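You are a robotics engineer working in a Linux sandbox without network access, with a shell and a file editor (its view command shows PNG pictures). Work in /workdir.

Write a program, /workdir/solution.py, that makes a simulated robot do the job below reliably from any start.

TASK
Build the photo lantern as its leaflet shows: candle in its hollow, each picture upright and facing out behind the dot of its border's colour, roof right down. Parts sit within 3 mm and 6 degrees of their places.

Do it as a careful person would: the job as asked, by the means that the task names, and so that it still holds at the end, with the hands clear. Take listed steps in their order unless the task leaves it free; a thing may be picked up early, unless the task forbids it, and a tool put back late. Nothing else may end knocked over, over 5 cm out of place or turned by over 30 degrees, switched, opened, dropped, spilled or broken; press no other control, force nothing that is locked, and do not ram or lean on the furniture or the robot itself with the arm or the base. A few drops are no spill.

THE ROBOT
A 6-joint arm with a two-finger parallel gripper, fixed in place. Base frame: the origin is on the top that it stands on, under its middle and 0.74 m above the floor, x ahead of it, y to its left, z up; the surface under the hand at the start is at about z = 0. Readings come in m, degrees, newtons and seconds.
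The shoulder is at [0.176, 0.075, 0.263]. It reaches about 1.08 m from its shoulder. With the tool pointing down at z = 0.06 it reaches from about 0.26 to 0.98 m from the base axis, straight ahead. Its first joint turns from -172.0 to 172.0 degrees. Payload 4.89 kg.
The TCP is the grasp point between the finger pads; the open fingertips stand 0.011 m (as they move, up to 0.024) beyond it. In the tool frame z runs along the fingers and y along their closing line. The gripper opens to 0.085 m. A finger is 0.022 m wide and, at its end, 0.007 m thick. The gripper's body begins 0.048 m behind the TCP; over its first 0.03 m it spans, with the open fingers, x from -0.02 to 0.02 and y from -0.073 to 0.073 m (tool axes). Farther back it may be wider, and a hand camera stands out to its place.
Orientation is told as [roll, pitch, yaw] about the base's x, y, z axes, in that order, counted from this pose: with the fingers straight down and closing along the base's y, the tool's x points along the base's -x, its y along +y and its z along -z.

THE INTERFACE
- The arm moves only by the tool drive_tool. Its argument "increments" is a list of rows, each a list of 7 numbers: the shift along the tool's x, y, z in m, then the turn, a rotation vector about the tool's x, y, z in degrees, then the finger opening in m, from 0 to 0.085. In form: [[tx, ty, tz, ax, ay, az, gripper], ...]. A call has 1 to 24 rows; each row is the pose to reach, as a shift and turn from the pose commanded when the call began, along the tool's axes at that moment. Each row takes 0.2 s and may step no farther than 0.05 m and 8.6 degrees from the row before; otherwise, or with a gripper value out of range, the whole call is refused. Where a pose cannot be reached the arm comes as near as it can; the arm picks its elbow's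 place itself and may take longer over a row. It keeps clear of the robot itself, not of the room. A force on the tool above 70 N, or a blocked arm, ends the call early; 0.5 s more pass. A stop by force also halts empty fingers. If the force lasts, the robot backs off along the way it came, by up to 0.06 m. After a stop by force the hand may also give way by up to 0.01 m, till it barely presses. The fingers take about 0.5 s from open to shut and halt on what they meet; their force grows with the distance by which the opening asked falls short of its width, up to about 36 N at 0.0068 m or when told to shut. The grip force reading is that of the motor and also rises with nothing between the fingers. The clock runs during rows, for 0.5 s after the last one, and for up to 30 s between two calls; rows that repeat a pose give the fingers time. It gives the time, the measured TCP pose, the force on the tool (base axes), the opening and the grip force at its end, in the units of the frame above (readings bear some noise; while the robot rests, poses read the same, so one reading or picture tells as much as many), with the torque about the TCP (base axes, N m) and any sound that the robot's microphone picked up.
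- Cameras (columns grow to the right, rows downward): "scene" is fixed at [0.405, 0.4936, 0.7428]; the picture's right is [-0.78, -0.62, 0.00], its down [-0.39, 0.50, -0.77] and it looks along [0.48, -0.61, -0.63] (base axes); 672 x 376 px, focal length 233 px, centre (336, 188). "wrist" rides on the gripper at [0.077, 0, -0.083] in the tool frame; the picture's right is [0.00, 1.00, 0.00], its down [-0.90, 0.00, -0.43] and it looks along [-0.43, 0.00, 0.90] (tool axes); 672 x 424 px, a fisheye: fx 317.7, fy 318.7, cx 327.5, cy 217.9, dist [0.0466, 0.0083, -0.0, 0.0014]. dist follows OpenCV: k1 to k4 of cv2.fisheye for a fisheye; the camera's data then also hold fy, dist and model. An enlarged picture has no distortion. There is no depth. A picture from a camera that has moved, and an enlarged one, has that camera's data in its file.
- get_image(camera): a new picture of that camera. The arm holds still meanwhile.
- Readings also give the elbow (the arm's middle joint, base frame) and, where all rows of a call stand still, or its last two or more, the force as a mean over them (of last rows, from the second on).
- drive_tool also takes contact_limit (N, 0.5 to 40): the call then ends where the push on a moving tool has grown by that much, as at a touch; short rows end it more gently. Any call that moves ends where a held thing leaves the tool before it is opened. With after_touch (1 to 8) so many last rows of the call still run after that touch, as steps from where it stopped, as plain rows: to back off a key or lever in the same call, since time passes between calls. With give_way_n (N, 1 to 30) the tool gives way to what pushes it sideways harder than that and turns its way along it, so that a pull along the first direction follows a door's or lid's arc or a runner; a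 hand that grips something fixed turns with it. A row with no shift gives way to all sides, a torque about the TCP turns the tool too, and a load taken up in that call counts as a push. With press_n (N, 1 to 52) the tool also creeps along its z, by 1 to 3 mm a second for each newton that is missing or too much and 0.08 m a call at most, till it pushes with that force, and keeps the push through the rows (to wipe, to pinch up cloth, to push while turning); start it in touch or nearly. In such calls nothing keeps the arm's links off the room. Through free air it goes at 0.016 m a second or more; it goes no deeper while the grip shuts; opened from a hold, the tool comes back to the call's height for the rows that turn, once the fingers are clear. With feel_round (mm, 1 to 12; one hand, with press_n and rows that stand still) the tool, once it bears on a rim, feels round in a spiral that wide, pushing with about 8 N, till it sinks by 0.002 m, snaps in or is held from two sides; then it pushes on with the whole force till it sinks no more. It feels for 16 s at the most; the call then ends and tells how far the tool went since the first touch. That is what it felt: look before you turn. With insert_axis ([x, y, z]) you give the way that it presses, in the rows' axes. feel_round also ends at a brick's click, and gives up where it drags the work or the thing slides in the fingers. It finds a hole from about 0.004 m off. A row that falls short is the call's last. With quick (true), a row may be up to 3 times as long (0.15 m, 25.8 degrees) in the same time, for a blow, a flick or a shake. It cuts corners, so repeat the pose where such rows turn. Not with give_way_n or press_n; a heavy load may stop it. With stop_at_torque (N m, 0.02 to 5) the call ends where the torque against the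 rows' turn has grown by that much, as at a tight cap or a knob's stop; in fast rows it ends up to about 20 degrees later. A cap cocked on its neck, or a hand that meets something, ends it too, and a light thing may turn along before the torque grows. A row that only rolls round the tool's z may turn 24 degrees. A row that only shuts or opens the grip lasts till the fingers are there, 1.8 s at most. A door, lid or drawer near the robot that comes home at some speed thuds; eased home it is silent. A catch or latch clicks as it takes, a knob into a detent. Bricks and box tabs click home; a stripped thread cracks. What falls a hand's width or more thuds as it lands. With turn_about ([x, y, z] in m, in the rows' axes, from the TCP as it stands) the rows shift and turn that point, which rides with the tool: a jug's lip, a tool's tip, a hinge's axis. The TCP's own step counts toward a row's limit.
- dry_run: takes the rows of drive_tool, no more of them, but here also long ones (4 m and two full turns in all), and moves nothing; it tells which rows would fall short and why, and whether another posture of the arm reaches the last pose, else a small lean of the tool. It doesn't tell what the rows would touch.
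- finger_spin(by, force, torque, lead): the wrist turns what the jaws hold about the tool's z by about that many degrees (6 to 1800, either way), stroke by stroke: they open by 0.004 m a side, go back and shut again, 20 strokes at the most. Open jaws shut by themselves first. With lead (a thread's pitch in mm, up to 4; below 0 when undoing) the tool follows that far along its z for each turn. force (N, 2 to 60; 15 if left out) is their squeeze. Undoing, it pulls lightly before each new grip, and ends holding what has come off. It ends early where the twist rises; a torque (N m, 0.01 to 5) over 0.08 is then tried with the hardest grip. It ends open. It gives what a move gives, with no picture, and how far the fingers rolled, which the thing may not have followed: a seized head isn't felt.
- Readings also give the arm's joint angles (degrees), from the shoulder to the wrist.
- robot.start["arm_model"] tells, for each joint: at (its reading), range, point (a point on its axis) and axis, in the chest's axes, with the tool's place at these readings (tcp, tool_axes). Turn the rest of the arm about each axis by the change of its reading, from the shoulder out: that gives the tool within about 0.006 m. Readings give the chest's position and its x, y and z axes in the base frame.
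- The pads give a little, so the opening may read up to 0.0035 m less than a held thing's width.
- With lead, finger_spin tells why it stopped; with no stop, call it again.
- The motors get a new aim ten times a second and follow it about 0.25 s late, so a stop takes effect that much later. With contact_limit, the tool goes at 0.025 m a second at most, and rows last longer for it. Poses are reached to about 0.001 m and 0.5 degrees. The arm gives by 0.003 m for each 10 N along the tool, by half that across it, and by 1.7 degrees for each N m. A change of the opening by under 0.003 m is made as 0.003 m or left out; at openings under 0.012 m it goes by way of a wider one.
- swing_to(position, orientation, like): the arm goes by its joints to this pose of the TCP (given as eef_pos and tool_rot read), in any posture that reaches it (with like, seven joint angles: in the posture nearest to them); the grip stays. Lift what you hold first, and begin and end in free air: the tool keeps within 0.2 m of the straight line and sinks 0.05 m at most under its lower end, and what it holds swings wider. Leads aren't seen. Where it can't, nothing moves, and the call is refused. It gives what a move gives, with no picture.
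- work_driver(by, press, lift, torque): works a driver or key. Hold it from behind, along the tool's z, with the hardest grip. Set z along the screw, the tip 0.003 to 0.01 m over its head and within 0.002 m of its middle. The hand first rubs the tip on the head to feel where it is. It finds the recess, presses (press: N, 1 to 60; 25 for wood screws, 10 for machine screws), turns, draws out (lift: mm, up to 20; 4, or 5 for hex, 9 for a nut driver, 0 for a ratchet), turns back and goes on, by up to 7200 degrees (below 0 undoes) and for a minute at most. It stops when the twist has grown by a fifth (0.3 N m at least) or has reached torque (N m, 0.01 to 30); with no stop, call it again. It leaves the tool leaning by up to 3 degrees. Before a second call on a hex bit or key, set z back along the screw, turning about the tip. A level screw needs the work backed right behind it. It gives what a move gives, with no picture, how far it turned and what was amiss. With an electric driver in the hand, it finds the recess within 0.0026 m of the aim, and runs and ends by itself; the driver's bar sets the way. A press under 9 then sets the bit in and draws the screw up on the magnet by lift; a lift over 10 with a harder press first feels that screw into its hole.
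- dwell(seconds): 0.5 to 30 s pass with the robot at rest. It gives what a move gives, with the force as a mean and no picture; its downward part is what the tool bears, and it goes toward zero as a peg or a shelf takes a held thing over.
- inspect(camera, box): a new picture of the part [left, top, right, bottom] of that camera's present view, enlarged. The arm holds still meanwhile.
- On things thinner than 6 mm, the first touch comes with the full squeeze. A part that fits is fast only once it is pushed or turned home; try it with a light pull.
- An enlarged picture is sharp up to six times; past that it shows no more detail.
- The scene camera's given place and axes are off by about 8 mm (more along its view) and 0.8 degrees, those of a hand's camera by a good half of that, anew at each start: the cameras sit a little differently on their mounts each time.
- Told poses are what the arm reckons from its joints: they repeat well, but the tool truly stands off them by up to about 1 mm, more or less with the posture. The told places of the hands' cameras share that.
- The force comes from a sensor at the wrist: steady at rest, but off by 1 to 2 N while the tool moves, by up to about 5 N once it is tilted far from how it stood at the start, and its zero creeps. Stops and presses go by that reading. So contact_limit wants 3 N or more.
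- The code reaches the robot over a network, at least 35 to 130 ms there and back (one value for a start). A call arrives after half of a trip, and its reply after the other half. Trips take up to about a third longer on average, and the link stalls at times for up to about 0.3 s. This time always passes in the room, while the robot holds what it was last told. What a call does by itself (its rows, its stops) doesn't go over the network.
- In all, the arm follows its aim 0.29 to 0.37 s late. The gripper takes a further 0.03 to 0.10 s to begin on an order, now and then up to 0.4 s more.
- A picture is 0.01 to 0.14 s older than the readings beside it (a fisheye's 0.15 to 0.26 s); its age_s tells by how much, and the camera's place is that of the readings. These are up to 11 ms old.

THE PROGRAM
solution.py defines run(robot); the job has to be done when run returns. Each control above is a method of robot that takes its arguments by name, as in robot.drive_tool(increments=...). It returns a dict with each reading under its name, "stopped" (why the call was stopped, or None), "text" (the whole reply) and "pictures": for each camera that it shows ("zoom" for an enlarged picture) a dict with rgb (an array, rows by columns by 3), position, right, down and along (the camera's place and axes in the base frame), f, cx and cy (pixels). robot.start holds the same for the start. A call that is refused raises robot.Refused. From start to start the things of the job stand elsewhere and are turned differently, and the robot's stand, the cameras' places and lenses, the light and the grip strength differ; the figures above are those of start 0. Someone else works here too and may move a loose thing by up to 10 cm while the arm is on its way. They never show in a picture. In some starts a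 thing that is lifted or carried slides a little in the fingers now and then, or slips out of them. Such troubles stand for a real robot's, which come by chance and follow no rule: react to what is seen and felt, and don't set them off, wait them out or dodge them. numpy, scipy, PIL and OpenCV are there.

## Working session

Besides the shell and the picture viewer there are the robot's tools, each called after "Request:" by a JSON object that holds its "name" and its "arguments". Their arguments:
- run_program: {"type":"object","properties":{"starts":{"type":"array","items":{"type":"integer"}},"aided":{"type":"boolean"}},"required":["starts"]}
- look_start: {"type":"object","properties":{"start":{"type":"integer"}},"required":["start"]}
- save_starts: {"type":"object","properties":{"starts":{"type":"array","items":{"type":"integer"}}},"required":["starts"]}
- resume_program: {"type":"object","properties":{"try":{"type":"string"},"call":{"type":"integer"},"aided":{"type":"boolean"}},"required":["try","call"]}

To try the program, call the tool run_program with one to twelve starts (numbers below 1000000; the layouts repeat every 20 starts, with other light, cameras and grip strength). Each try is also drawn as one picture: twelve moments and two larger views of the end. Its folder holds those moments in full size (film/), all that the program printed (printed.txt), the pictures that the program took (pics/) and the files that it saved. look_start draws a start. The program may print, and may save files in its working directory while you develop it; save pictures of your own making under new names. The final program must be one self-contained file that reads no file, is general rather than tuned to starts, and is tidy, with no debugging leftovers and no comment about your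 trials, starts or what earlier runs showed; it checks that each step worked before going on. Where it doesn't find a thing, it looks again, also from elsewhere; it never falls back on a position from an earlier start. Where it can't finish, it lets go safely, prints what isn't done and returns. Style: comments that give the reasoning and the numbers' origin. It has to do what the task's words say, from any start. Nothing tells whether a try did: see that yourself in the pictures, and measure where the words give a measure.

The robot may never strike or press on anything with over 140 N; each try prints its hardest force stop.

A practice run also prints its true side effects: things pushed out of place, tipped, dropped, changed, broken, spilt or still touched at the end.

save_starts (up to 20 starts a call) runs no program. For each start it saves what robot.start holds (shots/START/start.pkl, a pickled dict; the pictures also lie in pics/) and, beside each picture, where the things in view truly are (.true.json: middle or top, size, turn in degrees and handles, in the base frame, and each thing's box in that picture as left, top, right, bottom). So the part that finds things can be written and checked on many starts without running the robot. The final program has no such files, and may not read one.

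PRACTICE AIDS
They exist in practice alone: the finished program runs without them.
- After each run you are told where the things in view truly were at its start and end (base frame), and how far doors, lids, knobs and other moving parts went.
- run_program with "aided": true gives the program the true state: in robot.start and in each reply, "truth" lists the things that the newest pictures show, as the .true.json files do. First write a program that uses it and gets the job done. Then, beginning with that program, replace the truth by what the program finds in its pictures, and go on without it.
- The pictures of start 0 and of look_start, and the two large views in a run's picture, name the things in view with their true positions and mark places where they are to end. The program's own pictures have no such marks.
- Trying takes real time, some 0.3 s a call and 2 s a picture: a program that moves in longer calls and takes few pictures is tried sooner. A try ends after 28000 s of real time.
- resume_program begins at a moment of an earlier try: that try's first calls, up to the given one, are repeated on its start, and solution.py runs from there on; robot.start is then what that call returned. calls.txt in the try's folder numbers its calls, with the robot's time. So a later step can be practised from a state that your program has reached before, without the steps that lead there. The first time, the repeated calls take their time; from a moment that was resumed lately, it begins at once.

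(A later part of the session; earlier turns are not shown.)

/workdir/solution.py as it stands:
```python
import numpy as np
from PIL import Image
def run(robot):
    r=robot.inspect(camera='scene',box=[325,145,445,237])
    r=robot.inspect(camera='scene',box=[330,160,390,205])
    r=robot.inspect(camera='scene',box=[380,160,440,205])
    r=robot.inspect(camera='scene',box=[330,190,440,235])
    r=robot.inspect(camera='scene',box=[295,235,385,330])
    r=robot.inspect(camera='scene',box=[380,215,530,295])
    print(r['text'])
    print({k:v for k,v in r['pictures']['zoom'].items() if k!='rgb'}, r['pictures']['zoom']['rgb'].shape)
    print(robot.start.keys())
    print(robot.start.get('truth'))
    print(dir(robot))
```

View /workdir/view/a.png

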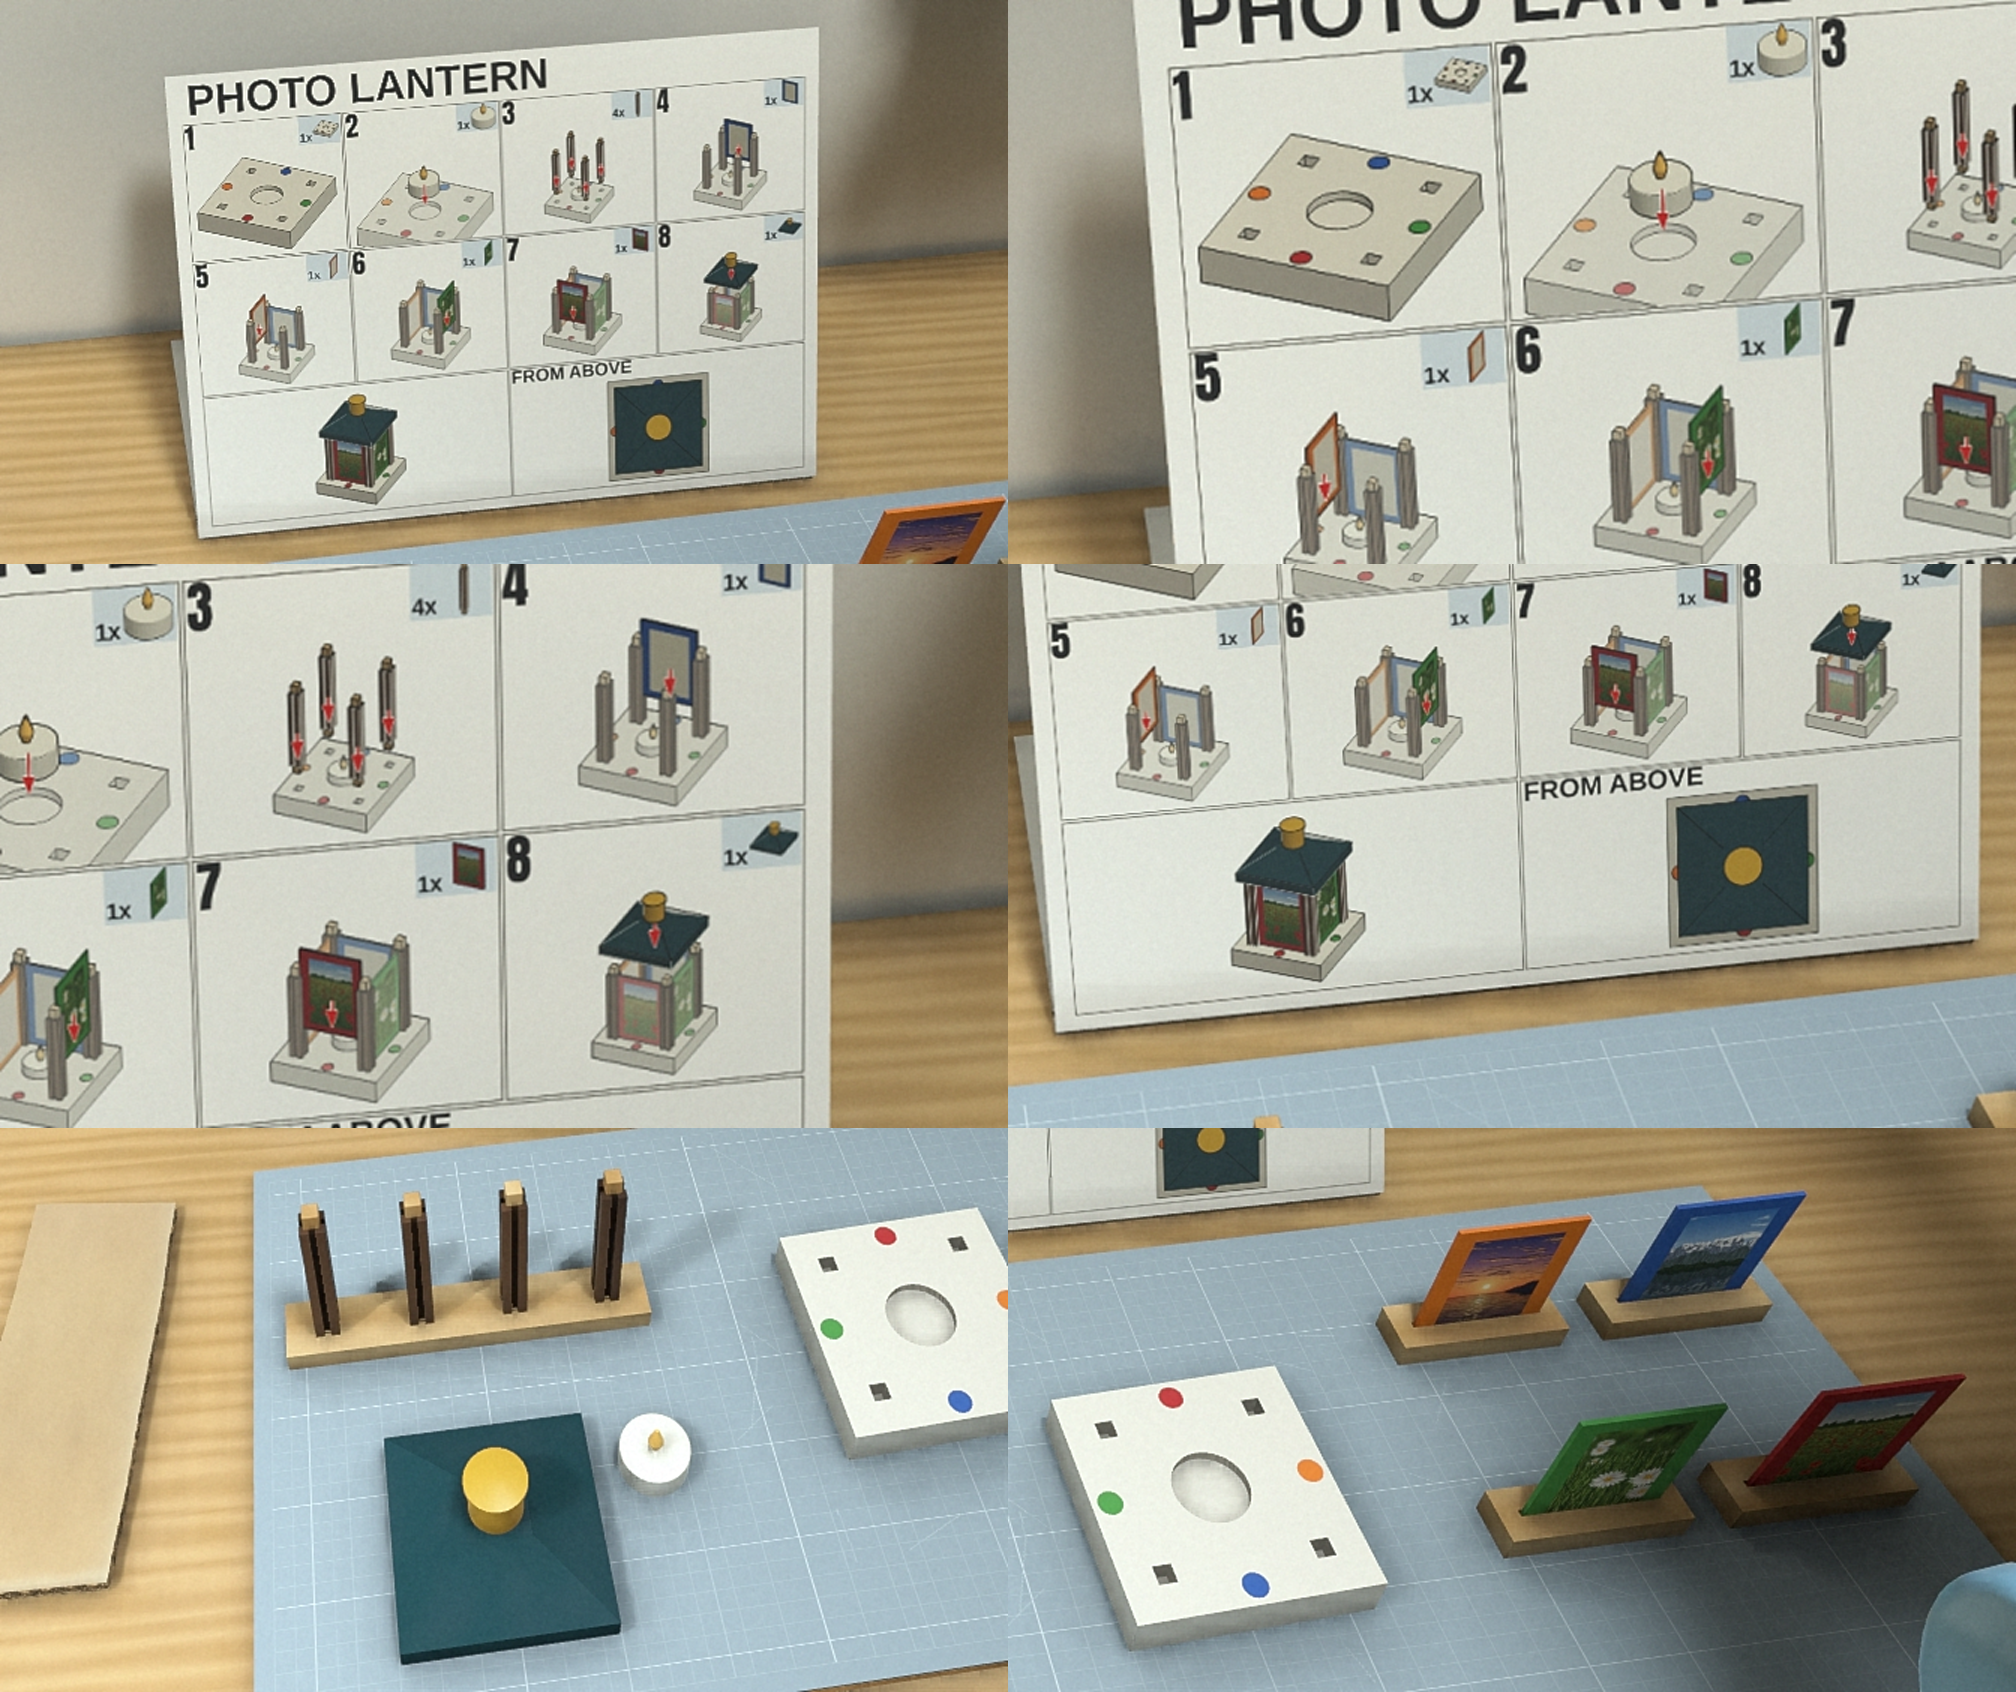

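View /workdir/runs/003_start0/film.png

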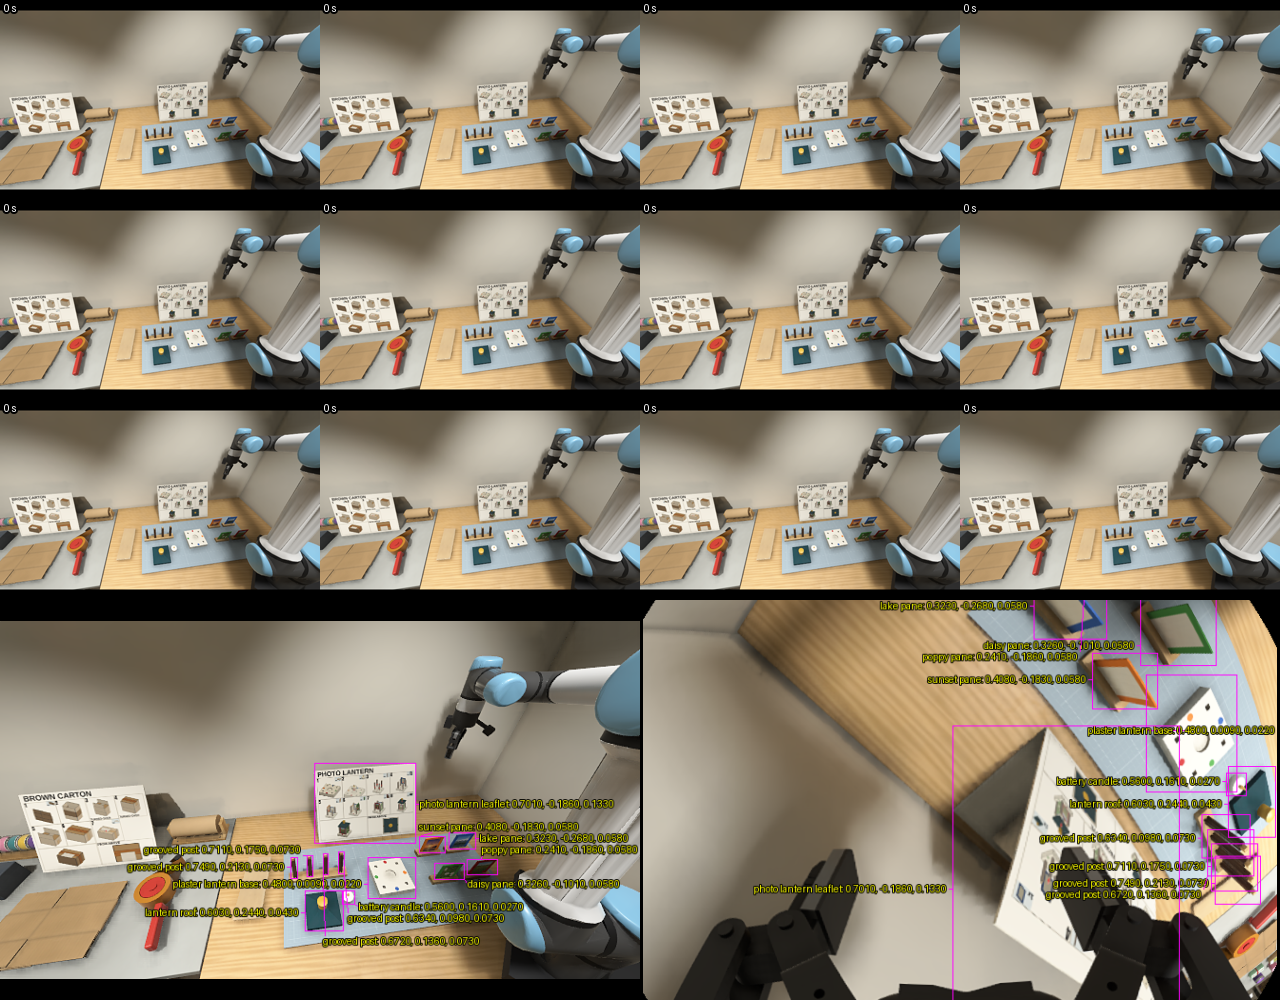

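```bash
cd /workdir; cat > dev/lib0.py <<'E'
import numpy as np, cv2, json, pickle, time
from scipy.spatial.transform import Rotation as Rot
R0=np.diag([-1.,1,-1])
def rot_of(rpy): return Rot.from_euler('xyz',rpy,degrees=True).as_matrix()@R0
def rpy_of(R): return Rot.from_matrix(R@R0).as_euler('xyz',degrees=True)
def Rz(a): return Rot.from_euler('z',a,degrees=True).as_matrix()
def down(yaw,tilt=0): return Rz(yaw)@R0@Rot.from_euler('y',tilt,degrees=True).as_matrix()
class Arm:
    def __init__(s,robot):
        s.r=robot; s.last=robot.start
        s.p=np.array(s.last['eef_pos']); s.R=rot_of(s.last['tool_rot']); s.g=min(0.085,s.last['grip_width'])
        s.n=0
    def meas(s): return np.array(s.last['eef_pos']), rot_of(s.last['tool_rot'])
    def log(s,tag=''):
        l=s.last; p,R=s.meas()
        print(tag,'t=%.1f'%l['clock'],'pos',l['eef_pos'],'rot',l['tool_rot'],'err',np.round((p-s.p)*1000,1),np.round(Rot.from_matrix(R@s.R.T).as_rotvec(degrees=True),2),'F',l['force'],'T',l['wrist_torque'],'g',l['grip_width'],l['grasp_force'],'stop',l['stopped'],'J',l['joint angles'])
    def move(s,p=None,R=None,g=None,step=0.04,astep=8,hold=1,**kw):
        p=s.p if p is None else np.array(p,float); R=s.R if R is None else R
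        if g is not None: s.g=g
        while True:
            d=s.R.T@(p-s.p); rv=Rot.from_matrix(s.R.T@R).as_rotvec(degrees=True)
            n=int(max(1,np.ceil(np.linalg.norm(d)/step-1e-9),np.ceil(np.linalg.norm(rv)/astep-1e-9)))
            m=min(n,24-hold)
            rows=[list(d*k/n)+list(rv*k/n)+[s.g] for k in range(1,m+1)]
            if m==n: rows+= [rows[-1]]*hold
            s.last=s.r.drive_tool(increments=[[float(x) for x in r] for r in rows],**kw)
            if s.last['stopped']:
                s.log('STOP'); s.p,s.R=s.meas(); return s.last
            s.p=s.p+s.R@d*m/n; s.R=s.R@Rot.from_rotvec(rv*m/n,degrees=True).as_matrix()
            if m==n: s.log('move'); return s.last
    def zoom(s,cam,P,half):
        pic=s.r.start['pictures'][cam]
        if cam=='wrist':
            p,R=s.meas()
            pos=p+R@np.array([0.077,0,-0.083]); ax=np.array([[0,1,0],[-.9026,0,-.4304],[-.4304,0,.9026]])@R.T
            v=ax@(np.array(P)-pos); r=np.hypot(v[0],v[1]); th=np.arctan2(r,v[2]); k=pic['dist']
            td=th*(1+k[0]*th**2+k[1]*th**4+k[2]*th**6+k[3]*th**8)
            u=pic['cx']+pic['f']*td*v[0]/r; w=pic['cy']+pic['fy']*td*v[1]/r
        else:
            v=np.array([pic['right'],pic['down'],pic['along']])@(np.array(P)-pic['position'])
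            u=pic['cx']+pic['f']*v[0]/v[2]; w=pic['cy']+pic['f']*v[1]/v[2]
        H,W=pic['rgb'].shape[:2]
        h=half/np.linalg.norm(v)*pic['f']
        box=[max(0,u-h*W/H),max(0,w-h),min(W,u+h*W/H),min(H,w+h)]
        r=s.r.inspect(camera=cam,box=[float(round(b)) for b in box])
        z=r['pictures']['zoom']; print('zoom',cam,np.round(box),z['rgb'].shape,{k:v for k,v in z.items() if k!='rgb'})
        return z
def thing(robot,name):
    return [t for t in robot.start['truth'] if name in t['name']]
E
cat > dev/e1.py <<'E'
def run(robot):
    A=Arm(robot)
    b=np.array(thing(robot,'lantern base')[0]['centre']); b[2]=0.035
    A.move([0.48,-0.2,0.36])
    A.move([b[0],b[1],0.3]); print(A.last['text']); print(A.last['pictures'].keys())
    robot.get_image(camera='wrist')
    A.move([b[0],b[1],0.12],down(47))
    robot.get_image(camera='wrist')
    A.zoom('wrist',b,0.08)
    for sx,sy in [(1,1),(-1,-1)]:
        A.zoom('wrist',b+Rz(47)@np.array([sx*.04,sy*.04,0]),0.015)
    A.move([b[0],b[1],0.25])
    P=np.array(thing(robot,'post')[3]['centre']); P[2]=0.134
    A.move(P+[0,0,0.1],down(45))
    A.move(P+[0,0,0.04],down(45))
    robot.get_image(camera='wrist')
    A.zoom('wrist',P,0.02)
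    A.zoom('wrist',P-[0,0,0.06],0.07)
    A.move(P+[0,0,0.04]+Rz(45)@np.array([0.077,0,0]),down(45))
    robot.get_image(camera='wrist')
    A.zoom('wrist',P,0.02)
    A.move(P+[0,0,0.04],down(45),g=0.04)
    A.move(P+[0,0,-0.025],step=0.02)
    robot.get_image(camera='wrist')
    A.move(g=0.0,hold=4)
    robot.get_image(camera='wrist')
    A.move(P+[0,0,0.02],step=0.005)
    robot.get_image(camera='wrist')
    A.zoom('wrist',P+[0,0,0.045-0.115],0.02)
    A.zoom('scene',P+[0,0,0.045-0.09],0.06)
    A.move(P+[0,0,0.15])
    A.zoom('scene',P+[0,0,0.175-0.09],0.06)
    A.move(P+[0,0,0.05]+Rz(45)@np.array([0.06,0,0]))
    A.zoom('wrist',P*[1,1,0]+[0,0,0.025],0.02)
    robot.get_image(camera='wrist')
E
cat dev/lib0.py dev/e1.py > solution.py
```

```text
(no output)
```

Request:
{"name": "run_program", "arguments": {"starts": [0], "aided": true}}

```text
start 0: the program ran to its end; ended at 24 s after 31 calls; force stops 0; side effects: lantern post3 is still touched; picture: runs/004_start0/film.png
truly, at the start (base frame, m): plaster lantern base middle [0.48, 0.009, 0.022], turned 47.0 degrees; battery candle middle [0.56, 0.161, 0.027], turned -50.0 degrees; grooved post middle [0.749, 0.213, 0.073], turned -135.0 degrees; grooved post middle [0.711, 0.175, 0.073], turned -135.0 degrees; grooved post middle [0.672, 0.136, 0.073], turned -135.0 degrees; grooved post middle [0.634, 0.098, 0.073], turned -135.0 degrees; lake pane middle [0.323, -0.268, 0.058], turned -135.0 degrees; sunset pane middle [0.408, -0.183, 0.058], turned -135.0 degrees; daisy pane middle [0.326, -0.101, 0.058], turned -135.0 degrees; poppy pane middle [0.241, -0.186, 0.058], turned -135.0 degrees; lantern roof middle [0.603, 0.244, 0.043], turned -135.0 degrees; photo lantern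 leaflet middle [0.701, -0.186, 0.133], turned -136.0 degrees
truly, at the end (base frame, m): plaster lantern base middle [0.48, 0.009, 0.022], turned 47.0 degrees; battery candle middle [0.56, 0.161, 0.026], turned -50.0 degrees; grooved post middle [0.749, 0.213, 0.072], turned -135.0 degrees; grooved post middle [0.711, 0.175, 0.072], turned -135.0 degrees; grooved post middle [0.677, 0.14, 0.073], turned -135.0 degrees; grooved post middle [0.677, 0.14, 0.173], turned -135.0 degrees; lake pane middle [0.323, -0.267, 0.058], turned -135.0 degrees; sunset pane middle [0.407, -0.183, 0.058], turned -135.0 degrees; daisy pane middle [0.326, -0.101, 0.058], turned -135.0 degrees; poppy pane middle [0.241, -0.186, 0.058], turned -135.0 degrees; lantern roof middle [0.603, 0.244, 0.042], turned -135.0 degrees; photo lantern project board middle [0.479, 0.007, 0.012], turned -135.0 degrees; cardboard base middle [0.853, 0.319, 0.005], turned 44.0 degrees; photo lantern leaflet middle [0.701, -0.186, 0.133], turned -136.0 degrees
': array([ 0.3044,  0.3053, -0.9023]), 'f': 1129.2, 'cx': 335.8, 'cy': 896.3, 'age_s': 0.251}
move t=14.1 pos [0.6337, 0.0972, 0.1741] rot [0.0, -0.1, 45.1] err [-0.3 -0.8  0.1] [ 0.07 -0.07  0.1 ] F [-0.8, 0.2, -0.5] T [-0.04, -0.09, -0.02] g 0.0408 0.1 stop None J [-3.7, 21.7, 0.0, 106.4, 128.2, 89.9, -48.8]
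move t=15.8 pos [0.6335, 0.0983, 0.1092] rot [0.0, 0.0, 45.1] err [-0.5  0.3  0.2] [0.  0.  0.1] F [-0.4, -0.2, 0.6] T [0.03, -0.05, 0.03] g 0.0408 0.1 stop None J [-3.6, 27.9, 0.0, 109.2, 137.2, 90.0, -48.7]
move t=17.7 pos [0.6337, 0.0981, 0.1093] rot [0.0, 0.0, 45.1] err [-0.3  0.1  0.3] [0.  0.  0.1] F [-1.1, 0.4, 2.7] T [-0.03, 0.01, 0.0] g 0.014 35.6 stop None J [-3.6, 28.0, 0.0, 109.1, 137.1, 90.0, -48.7]
move t=20.4 pos [0.6333, 0.098, 0.1537] rot [0.0, 0.0, 45.1] err [-0.7  0.  -0.3] [0.  0.  0.1] F [-0.3, 0.1, -0.4] T [-0.03, -0.03, 0.03] g 0.014 36.1 stop None J [-3.6, 23.5, 0.0, 107.4, 131.0, 90.0, -48.7]
zoom wrist [273. 177. 380. 244.] (672, 672, 3) {'position': array([0.5786, 0.0444, 0.2373]), 'right': array([-7.087e-01,  7.055e-01, -4.000e-04]), 'down': array([0.6364, 0.6394, 0.4314]), 'along': array([ 0.3046,  0.3056, -0.9022]), 'f': 1968.7, 'cx': 342.0, 'cy': 382.5, 'age_s': 0.251}
zoom scene [325. 237. 387. 272.] (376, 672, 3) {'position': array([0.405 , 0.4936, 0.7428]), 'right': array([-0.7842, -0.6205,  0.    ]), 'down': array([-0.3928,  0.4965, -0.7741]), 'along': array([ 0.4803, -0.607 , -0.6331]), 'f': 2502.0, 'cx': 121.1, 'cy': -526.4, 'age_s': 0.058}
move t=22.3 pos [0.6337, 0.0975, 0.2837] rot [0.0, 0.0, 45.1] err [-0.3 -0.5 -0.3] [0.  0.  0.1] F [-0.4, 0.0, -0.3] T [-0.04, -0.03, 0.02] g 0.014 36.5 stop None J [-3.7, 14.1, 0.0, 98.3, 112.5, 90.0, -48.8]
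zoom scene [323. 209. 394. 249.] (376, 672, 3) {'position': array([0.405 , 0.4936, 0.7428]), 'right': array([-0.7842, -0.6205,  0.    ]), 'down': array([-0.3928,  0.4965, -0.7741]), 'along': array([ 0.4803, -0.607 , -0.6331]), 'f': 2189.3, 'cx': 124.5, 'cy': -197.4, 'age_s': 0.103}
move t=23.8 pos [0.6776, 0.1406, 0.1908] rot [-0.1, -0.1, 45.1] err [1.2 0.2 6.8] [ 0.   -0.14  0.1 ] F [-1.8, 0.0, 16.0] T [0.03, 0.05, 0.02] g 0.014 35.8 stop None J [0.6, 26.3, 0.0, 96.3, 122.8, 90.0, -44.5]
zoom wrist [289.  70. 369. 121.] (672, 672, 3) {'position': array([0.6225, 0.0867, 0.2744]), 'right': array([-7.083e-01,  7.059e-01, -7.000e-04]), 'down': array([0.636 , 0.6386, 0.4331]), 'along': array([ 0.3062,  0.3064, -0.9013]), 'f': 2494.4, 'cx': 323.0, 'cy': 1345.5, 'age_s': 0.254}
```

```bash
cd /workdir; cut -c1-330 runs/004_start0/printed.txt; ls runs/004_start0/pics/*.png; cat > dev/m.py <<'E'
import sys,cv2,glob,numpy as np
# usage: m.py out cols height files...
out,cols,h=sys.argv[1],int(sys.argv[2]),int(sys.argv[3])
fs=sys.argv[4:]
ims=[]
for f in fs:
    im=cv2.imread(f); s=h/im.shape[0]
    im=cv2.resize(im,None,fx=s,fy=s,interpolation=cv2.INTER_CUBIC if s>1 else cv2.INTER_AREA)
    cv2.putText(im,f.split('/')[-1][:-4],(4,18),0,0.6,(0,0,255),2)
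    ims.append(im)
rows=[np.hstack(ims[i:i+cols]) for i in range(0,len(ims),cols)]
W=max(r.shape[1] for r in rows)
cv2.imwrite(out,np.vstack([np.pad(r,((0,0),(0,W-r.shape[1]),(0,0))) for r in rows]))
E
python3 dev/m.py view/a.png 3 672 $(ls runs/004_start0/pics/*zoom.png | head -6); python3 dev/m.py view/b.png 2 672 $(ls runs/004_start0/pics/*zoom.png | tail -4);  python3 dev/m.py view/c.png 3 424 $(ls runs/004_start0/pics/*wrist.png )
```

```text
move t=2.1 pos [0.4795, -0.2, 0.3597] rot [0.0, 0.0, 0.0] err [-0.5  0.  -0.3] [0. 0. 0.] F [-0.1, -0.7, -0.4] T [0.08, 0.01, 0.02] g 0.0852 0.0 stop None J [-42.2, -5.1, 0.0, 107.6, 102.5, 90.0, -42.2]
move t=4.1 pos [0.48, 0.0089, 0.2993] rot [0.0, 0.0, 0.0] err [ 0.  -0.1 -0.7] [0. 0. 0.] F [-0.3, -0.8, 0.4] T [0.11, -0.04, 0.03] g 0.0852 0.0 stop None J [-17.4, -9.2, 0.0, 120.3, 111.1, 90.0, -17.3]
clock: 4.1
eef_pos: [0.48, 0.0089, 0.2993]
tool_rot: [0.0, 0.0, 0.0]
force: [-0.3, -0.8, 0.4]
wrist_torque: [0.11, -0.04, 0.03]
grip_width: 0.0852
grasp_force: 0.0
joint angles: [-17.4, -9.2, 0.0, 120.3, 111.1, 90.0, -17.3]
elbow: [-0.0021, 0.0269, 0.6829]
joints allow a turn about the tool's z of: [190.0, -150.0]
chest position: [-0.0, 0.0001, 0.2628]
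chest axes: [[1.0, 0.0001, 0.0], [-0.0001, 1.0, 0.0], [0.0, 0.0, 1.0]]
dict_keys([])
move t=6.2 pos [0.4801, 0.009, 0.1201] rot [-0.1, 0.1, 46.9] err [0.1 0.  0.1] [-0.14 -0.   -0.1 ] F [-0.9, -0.1, 0.6] T [-0.01, -0.12, 0.03] g 0.0852 0.0 stop None J [-17.3, 9.7, 0.0, 135.0, 144.7, 90.1, -64.1]
zoom wrist [110.  76. 546. 351.] (672, 672, 3) {'position': array([ 0.427 , -0.0459,  0.2039]), 'right': array([-0.7296,  0.6839, -0.0014]), 'down': array([0.6174, 0.6595, 0.429 ]), 'along': array([ 0.2943,  0.3121, -0.9034]), 'f': 395.3, 'cx': 334.9, 'cy': 343.5, 'age_s': 0.236}
zoom wrist [354. 247. 426. 292.] (672, 672, 3) {'position': array([ 0.427 , -0.0458,  0.2039]), 'right': array([-0.7295,  0.684 , -0.0013]), 'down': array([0.6175, 0.6594, 0.429 ]), 'along': array([ 0.2943,  0.3121, -0.9034]), 'f': 2506.8, 'cx': -174.9, 'cy': -83.6, 'age_s': 0.249}
zoom wrist [212. 119. 297. 173.] (672, 672, 3) {'position': array([ 0.4269, -0.0458,  0.2039]), 'right': array([-0.7294,  0.6841, -0.0012]), 'down': array([0.6176, 0.6593, 0.429 ]), 'along': array([ 0.2943,  0.3122, -0.9033]), 'f': 2299.8, 'cx': 894.8, 'cy': 880.9, 'age_s': 0.253}
move t=8.2 pos [0.4797, 0.0088, 0.2501] rot [-0.1, 0.1, 46.8] err [-0.3 -0.2  0.1] [-0.14 -0.   -0.2 ] F [0.2, 0.3, -0.7] T [-0.06, 0.05, -0.01] g 0.0852 0.1 stop None J [-17.3, -5.8, 0.0, 125.4, 119.6, 90.1, -64.1]
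move t=10.0 pos [0.634, 0.0985, 0.2337] rot [-0.1, 0.0, 45.1] err [ 0.   0.5 -0.3] [-0.07 -0.07  0.1 ] F [-0.1, 0.2, -0.2] T [-0.05, 0.01, 0.01] g 0.0852 0.1 stop None J [-3.6, 17.2, 0.0, 102.4, 119.6, 90.0, -48.7]
move t=11.3 pos [0.6341, 0.0981, 0.1742] rot [-0.1, -0.1, 45.1] err [0.1 0.1 0.2] [ 0.   -0.14  0.1 ] F [-0.6, 0.0, 0.0] T [-0.01, -0.06, 0.03] g 0.0852 0.0 stop None J [-3.6, 21.8, 0.0, 106.3, 128.1, 90.0, -48.7]
zoom wrist [258. 210. 397. 298.] (672, 672, 3) {'position': array([0.5789, 0.0446, 0.2577]), 'right': array([-7.082e-01,  7.060e-01, -7.000e-04]), 'down': array([0.6367, 0.6393, 0.4313]), 'along': array([ 0.3049,  0.3049, -0.9022]), 'f': 1486.3, 'cx': 335.8, 'cy': 161.5, 'age_s': 0.247}
zoom wrist [150.  90. 505. 314.] (672, 672, 3) {'position': array([0.5789, 0.0446, 0.2577]), 'right': array([-0.7082,  0.706 , -0.0008]), 'down': array([0.6367, 0.6393, 0.4314]), 'along': array([ 0.305 ,  0.3049, -0.9022]), 'f': 519.4, 'cx': 335.8, 'cy': 368.0, 'age_s': 0.227}
move t=12.8 pos [0.6882, 0.1525, 0.1732] rot [0.0, 0.0, 45.1] err [-0.2  0.1 -0.8] [0.  0.  0.1] F [-0.6, 0.0, -0.3] T [-0.02, -0.09, 0.02] g 0.0852 0.0 stop None J [1.7, 29.2, 0.0, 94.8, 124.0, 90.0, -43.4]
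zoom wrist [245.  23. 410. 127.] (672, 672, 3) {'position': array([0.6335, 0.0988, 0.2568]), 'right': array([-7.084e-01,  7.058e-01, -2.000e-04]), 'down': array([0.6368, 0.6392, 0.4312]), 'along': array([ 0.3044,  0.3053, -0.9023]), 'f': 1129.2, 'cx': 335.8, 'cy': 896.3, 'age_s': 0.251}
move t=14.1 pos [0.6337, 0.0972, 0.1741] rot [0.0, -0.1, 45.1] err [-0.3 -0.8  0.1] [ 0.07 -0.07  0.1 ] F [-0.8, 0.2, -0.5] T [-0.04, -0.09, -0.02] g 0.0408 0.1 stop None J [-3.7, 21.7, 0.0, 106.4, 128.2, 89.9, -48.8]
move t=15.8 pos [0.6335, 0.0983, 0.1092] rot [0.0, 0.0, 45.1] err [-0.5  0.3  0.2] [0.  0.  0.1] F [-0.4, -0.2, 0.6] T [0.03, -0.05, 0.03] g 0.0408 0.1 stop None J [-3.6, 27.9, 0.0, 109.2, 137.2, 90.0, -48.7]
move t=17.7 pos [0.6337, 0.0981, 0.1093] rot [0.0, 0.0, 45.1] err [-0.3  0.1  0.3] [0.  0.  0.1] F [-1.1, 0.4, 2.7] T [-0.03, 0.01, 0.0] g 0.014 35.6 stop None J [-3.6, 28.0, 0.0, 109.1, 137.1, 90.0, -48.7]
move t=20.4 pos [0.6333, 0.098, 0.1537] rot [0.0, 0.0, 45.1] err [-0.7  0.  -0.3] [0.  0.  0.1] F [-0.3, 0.1, -0.4] T [-0.03, -0.03, 0.03] g 0.014 36.1 stop None J [-3.6, 23.5, 0.0, 107.4, 131.0, 90.0, -48.7]
zoom wrist [273. 177. 380. 244.] (672, 672, 3) {'position': array([0.5786, 0.0444, 0.2373]), 'right': array([-7.087e-01,  7.055e-01, -4.000e-04]), 'down': array([0.6364, 0.6394, 0.4314]), 'along': array([ 0.3046,  0.3056, -0.9022]), 'f': 1968.7, 'cx': 342.0, 'cy': 382.5, 'age_s': 0.251}
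zoom scene [325. 237. 387. 272.] (376, 672, 3) {'position': array([0.405 , 0.4936, 0.7428]), 'right': array([-0.7842, -0.6205,  0.    ]), 'down': array([-0.3928,  0.4965, -0.7741]), 'along': array([ 0.4803, -0.607 , -0.6331]), 'f': 2502.0, 'cx': 121.1, 'cy': -526.4, 'age_s': 0.058}
move t=22.3 pos [0.6337, 0.0975, 0.2837] rot [0.0, 0.0, 45.1] err [-0.3 -0.5 -0.3] [0.  0.  0.1] F [-0.4, 0.0, -0.3] T [-0.04, -0.03, 0.02] g 0.014 36.5 stop None J [-3.7, 14.1, 0.0, 98.3, 112.5, 90.0, -48.8]
zoom scene [323. 209. 394. 249.] (376, 672, 3) {'position': array([0.405 , 0.4936, 0.7428]), 'right': array([-0.7842, -0.6205,  0.    ]), 'down': array([-0.3928,  0.4965, -0.7741]), 'along': array([ 0.4803, -0.607 , -0.6331]), 'f': 2189.3, 'cx': 124.5, 'cy': -197.4, 'age_s': 0.103}
move t=23.8 pos [0.6776, 0.1406, 0.1908] rot [-0.1, -0.1, 45.1] err [1.2 0.2 6.8] [ 0.   -0.14  0.1 ] F [-1.8, 0.0, 16.0] T [0.03, 0.05, 0.02] g 0.014 35.8 stop None J [0.6, 26.3, 0.0, 96.3, 122.8, 90.0, -44.5]
zoom wrist [289.  70. 369. 121.] (672, 672, 3) {'position': array([0.6225, 0.0867, 0.2744]), 'right': array([-7.083e-01,  7.059e-01, -7.000e-04]), 'down': array([0.636 , 0.6386, 0.4331]), 'along': array([ 0.3062,  0.3064, -0.9013]), 'f': 2494.4, 'cx': 323.0, 'cy': 1345.5, 'age_s': 0.254}
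runs/004_start0/pics/000_scene.png
runs/004_start0/pics/000_wrist.png
runs/004_start0/pics/003_wrist.png
runs/004_start0/pics/006_wrist.png
runs/004_start0/pics/007_zoom.png
runs/004_start0/pics/008_zoom.png
runs/004_start0/pics/009_zoom.png
runs/004_start0/pics/014_wrist.png
runs/004_start0/pics/015_zoom.png
runs/004_start0/pics/016_zoom.png
runs/004_start0/pics/018_wrist.png
runs/004_start0/pics/019_zoom.png
runs/004_start0/pics/022_wrist.png
runs/004_start0/pics/025_wrist.png
runs/004_start0/pics/027_wrist.png
runs/004_start0/pics/028_zoom.png
runs/004_start0/pics/029_zoom.png
runs/004_start0/pics/031_zoom.png
runs/004_start0/pics/034_zoom.png
runs/004_start0/pics/035_wrist.png
```

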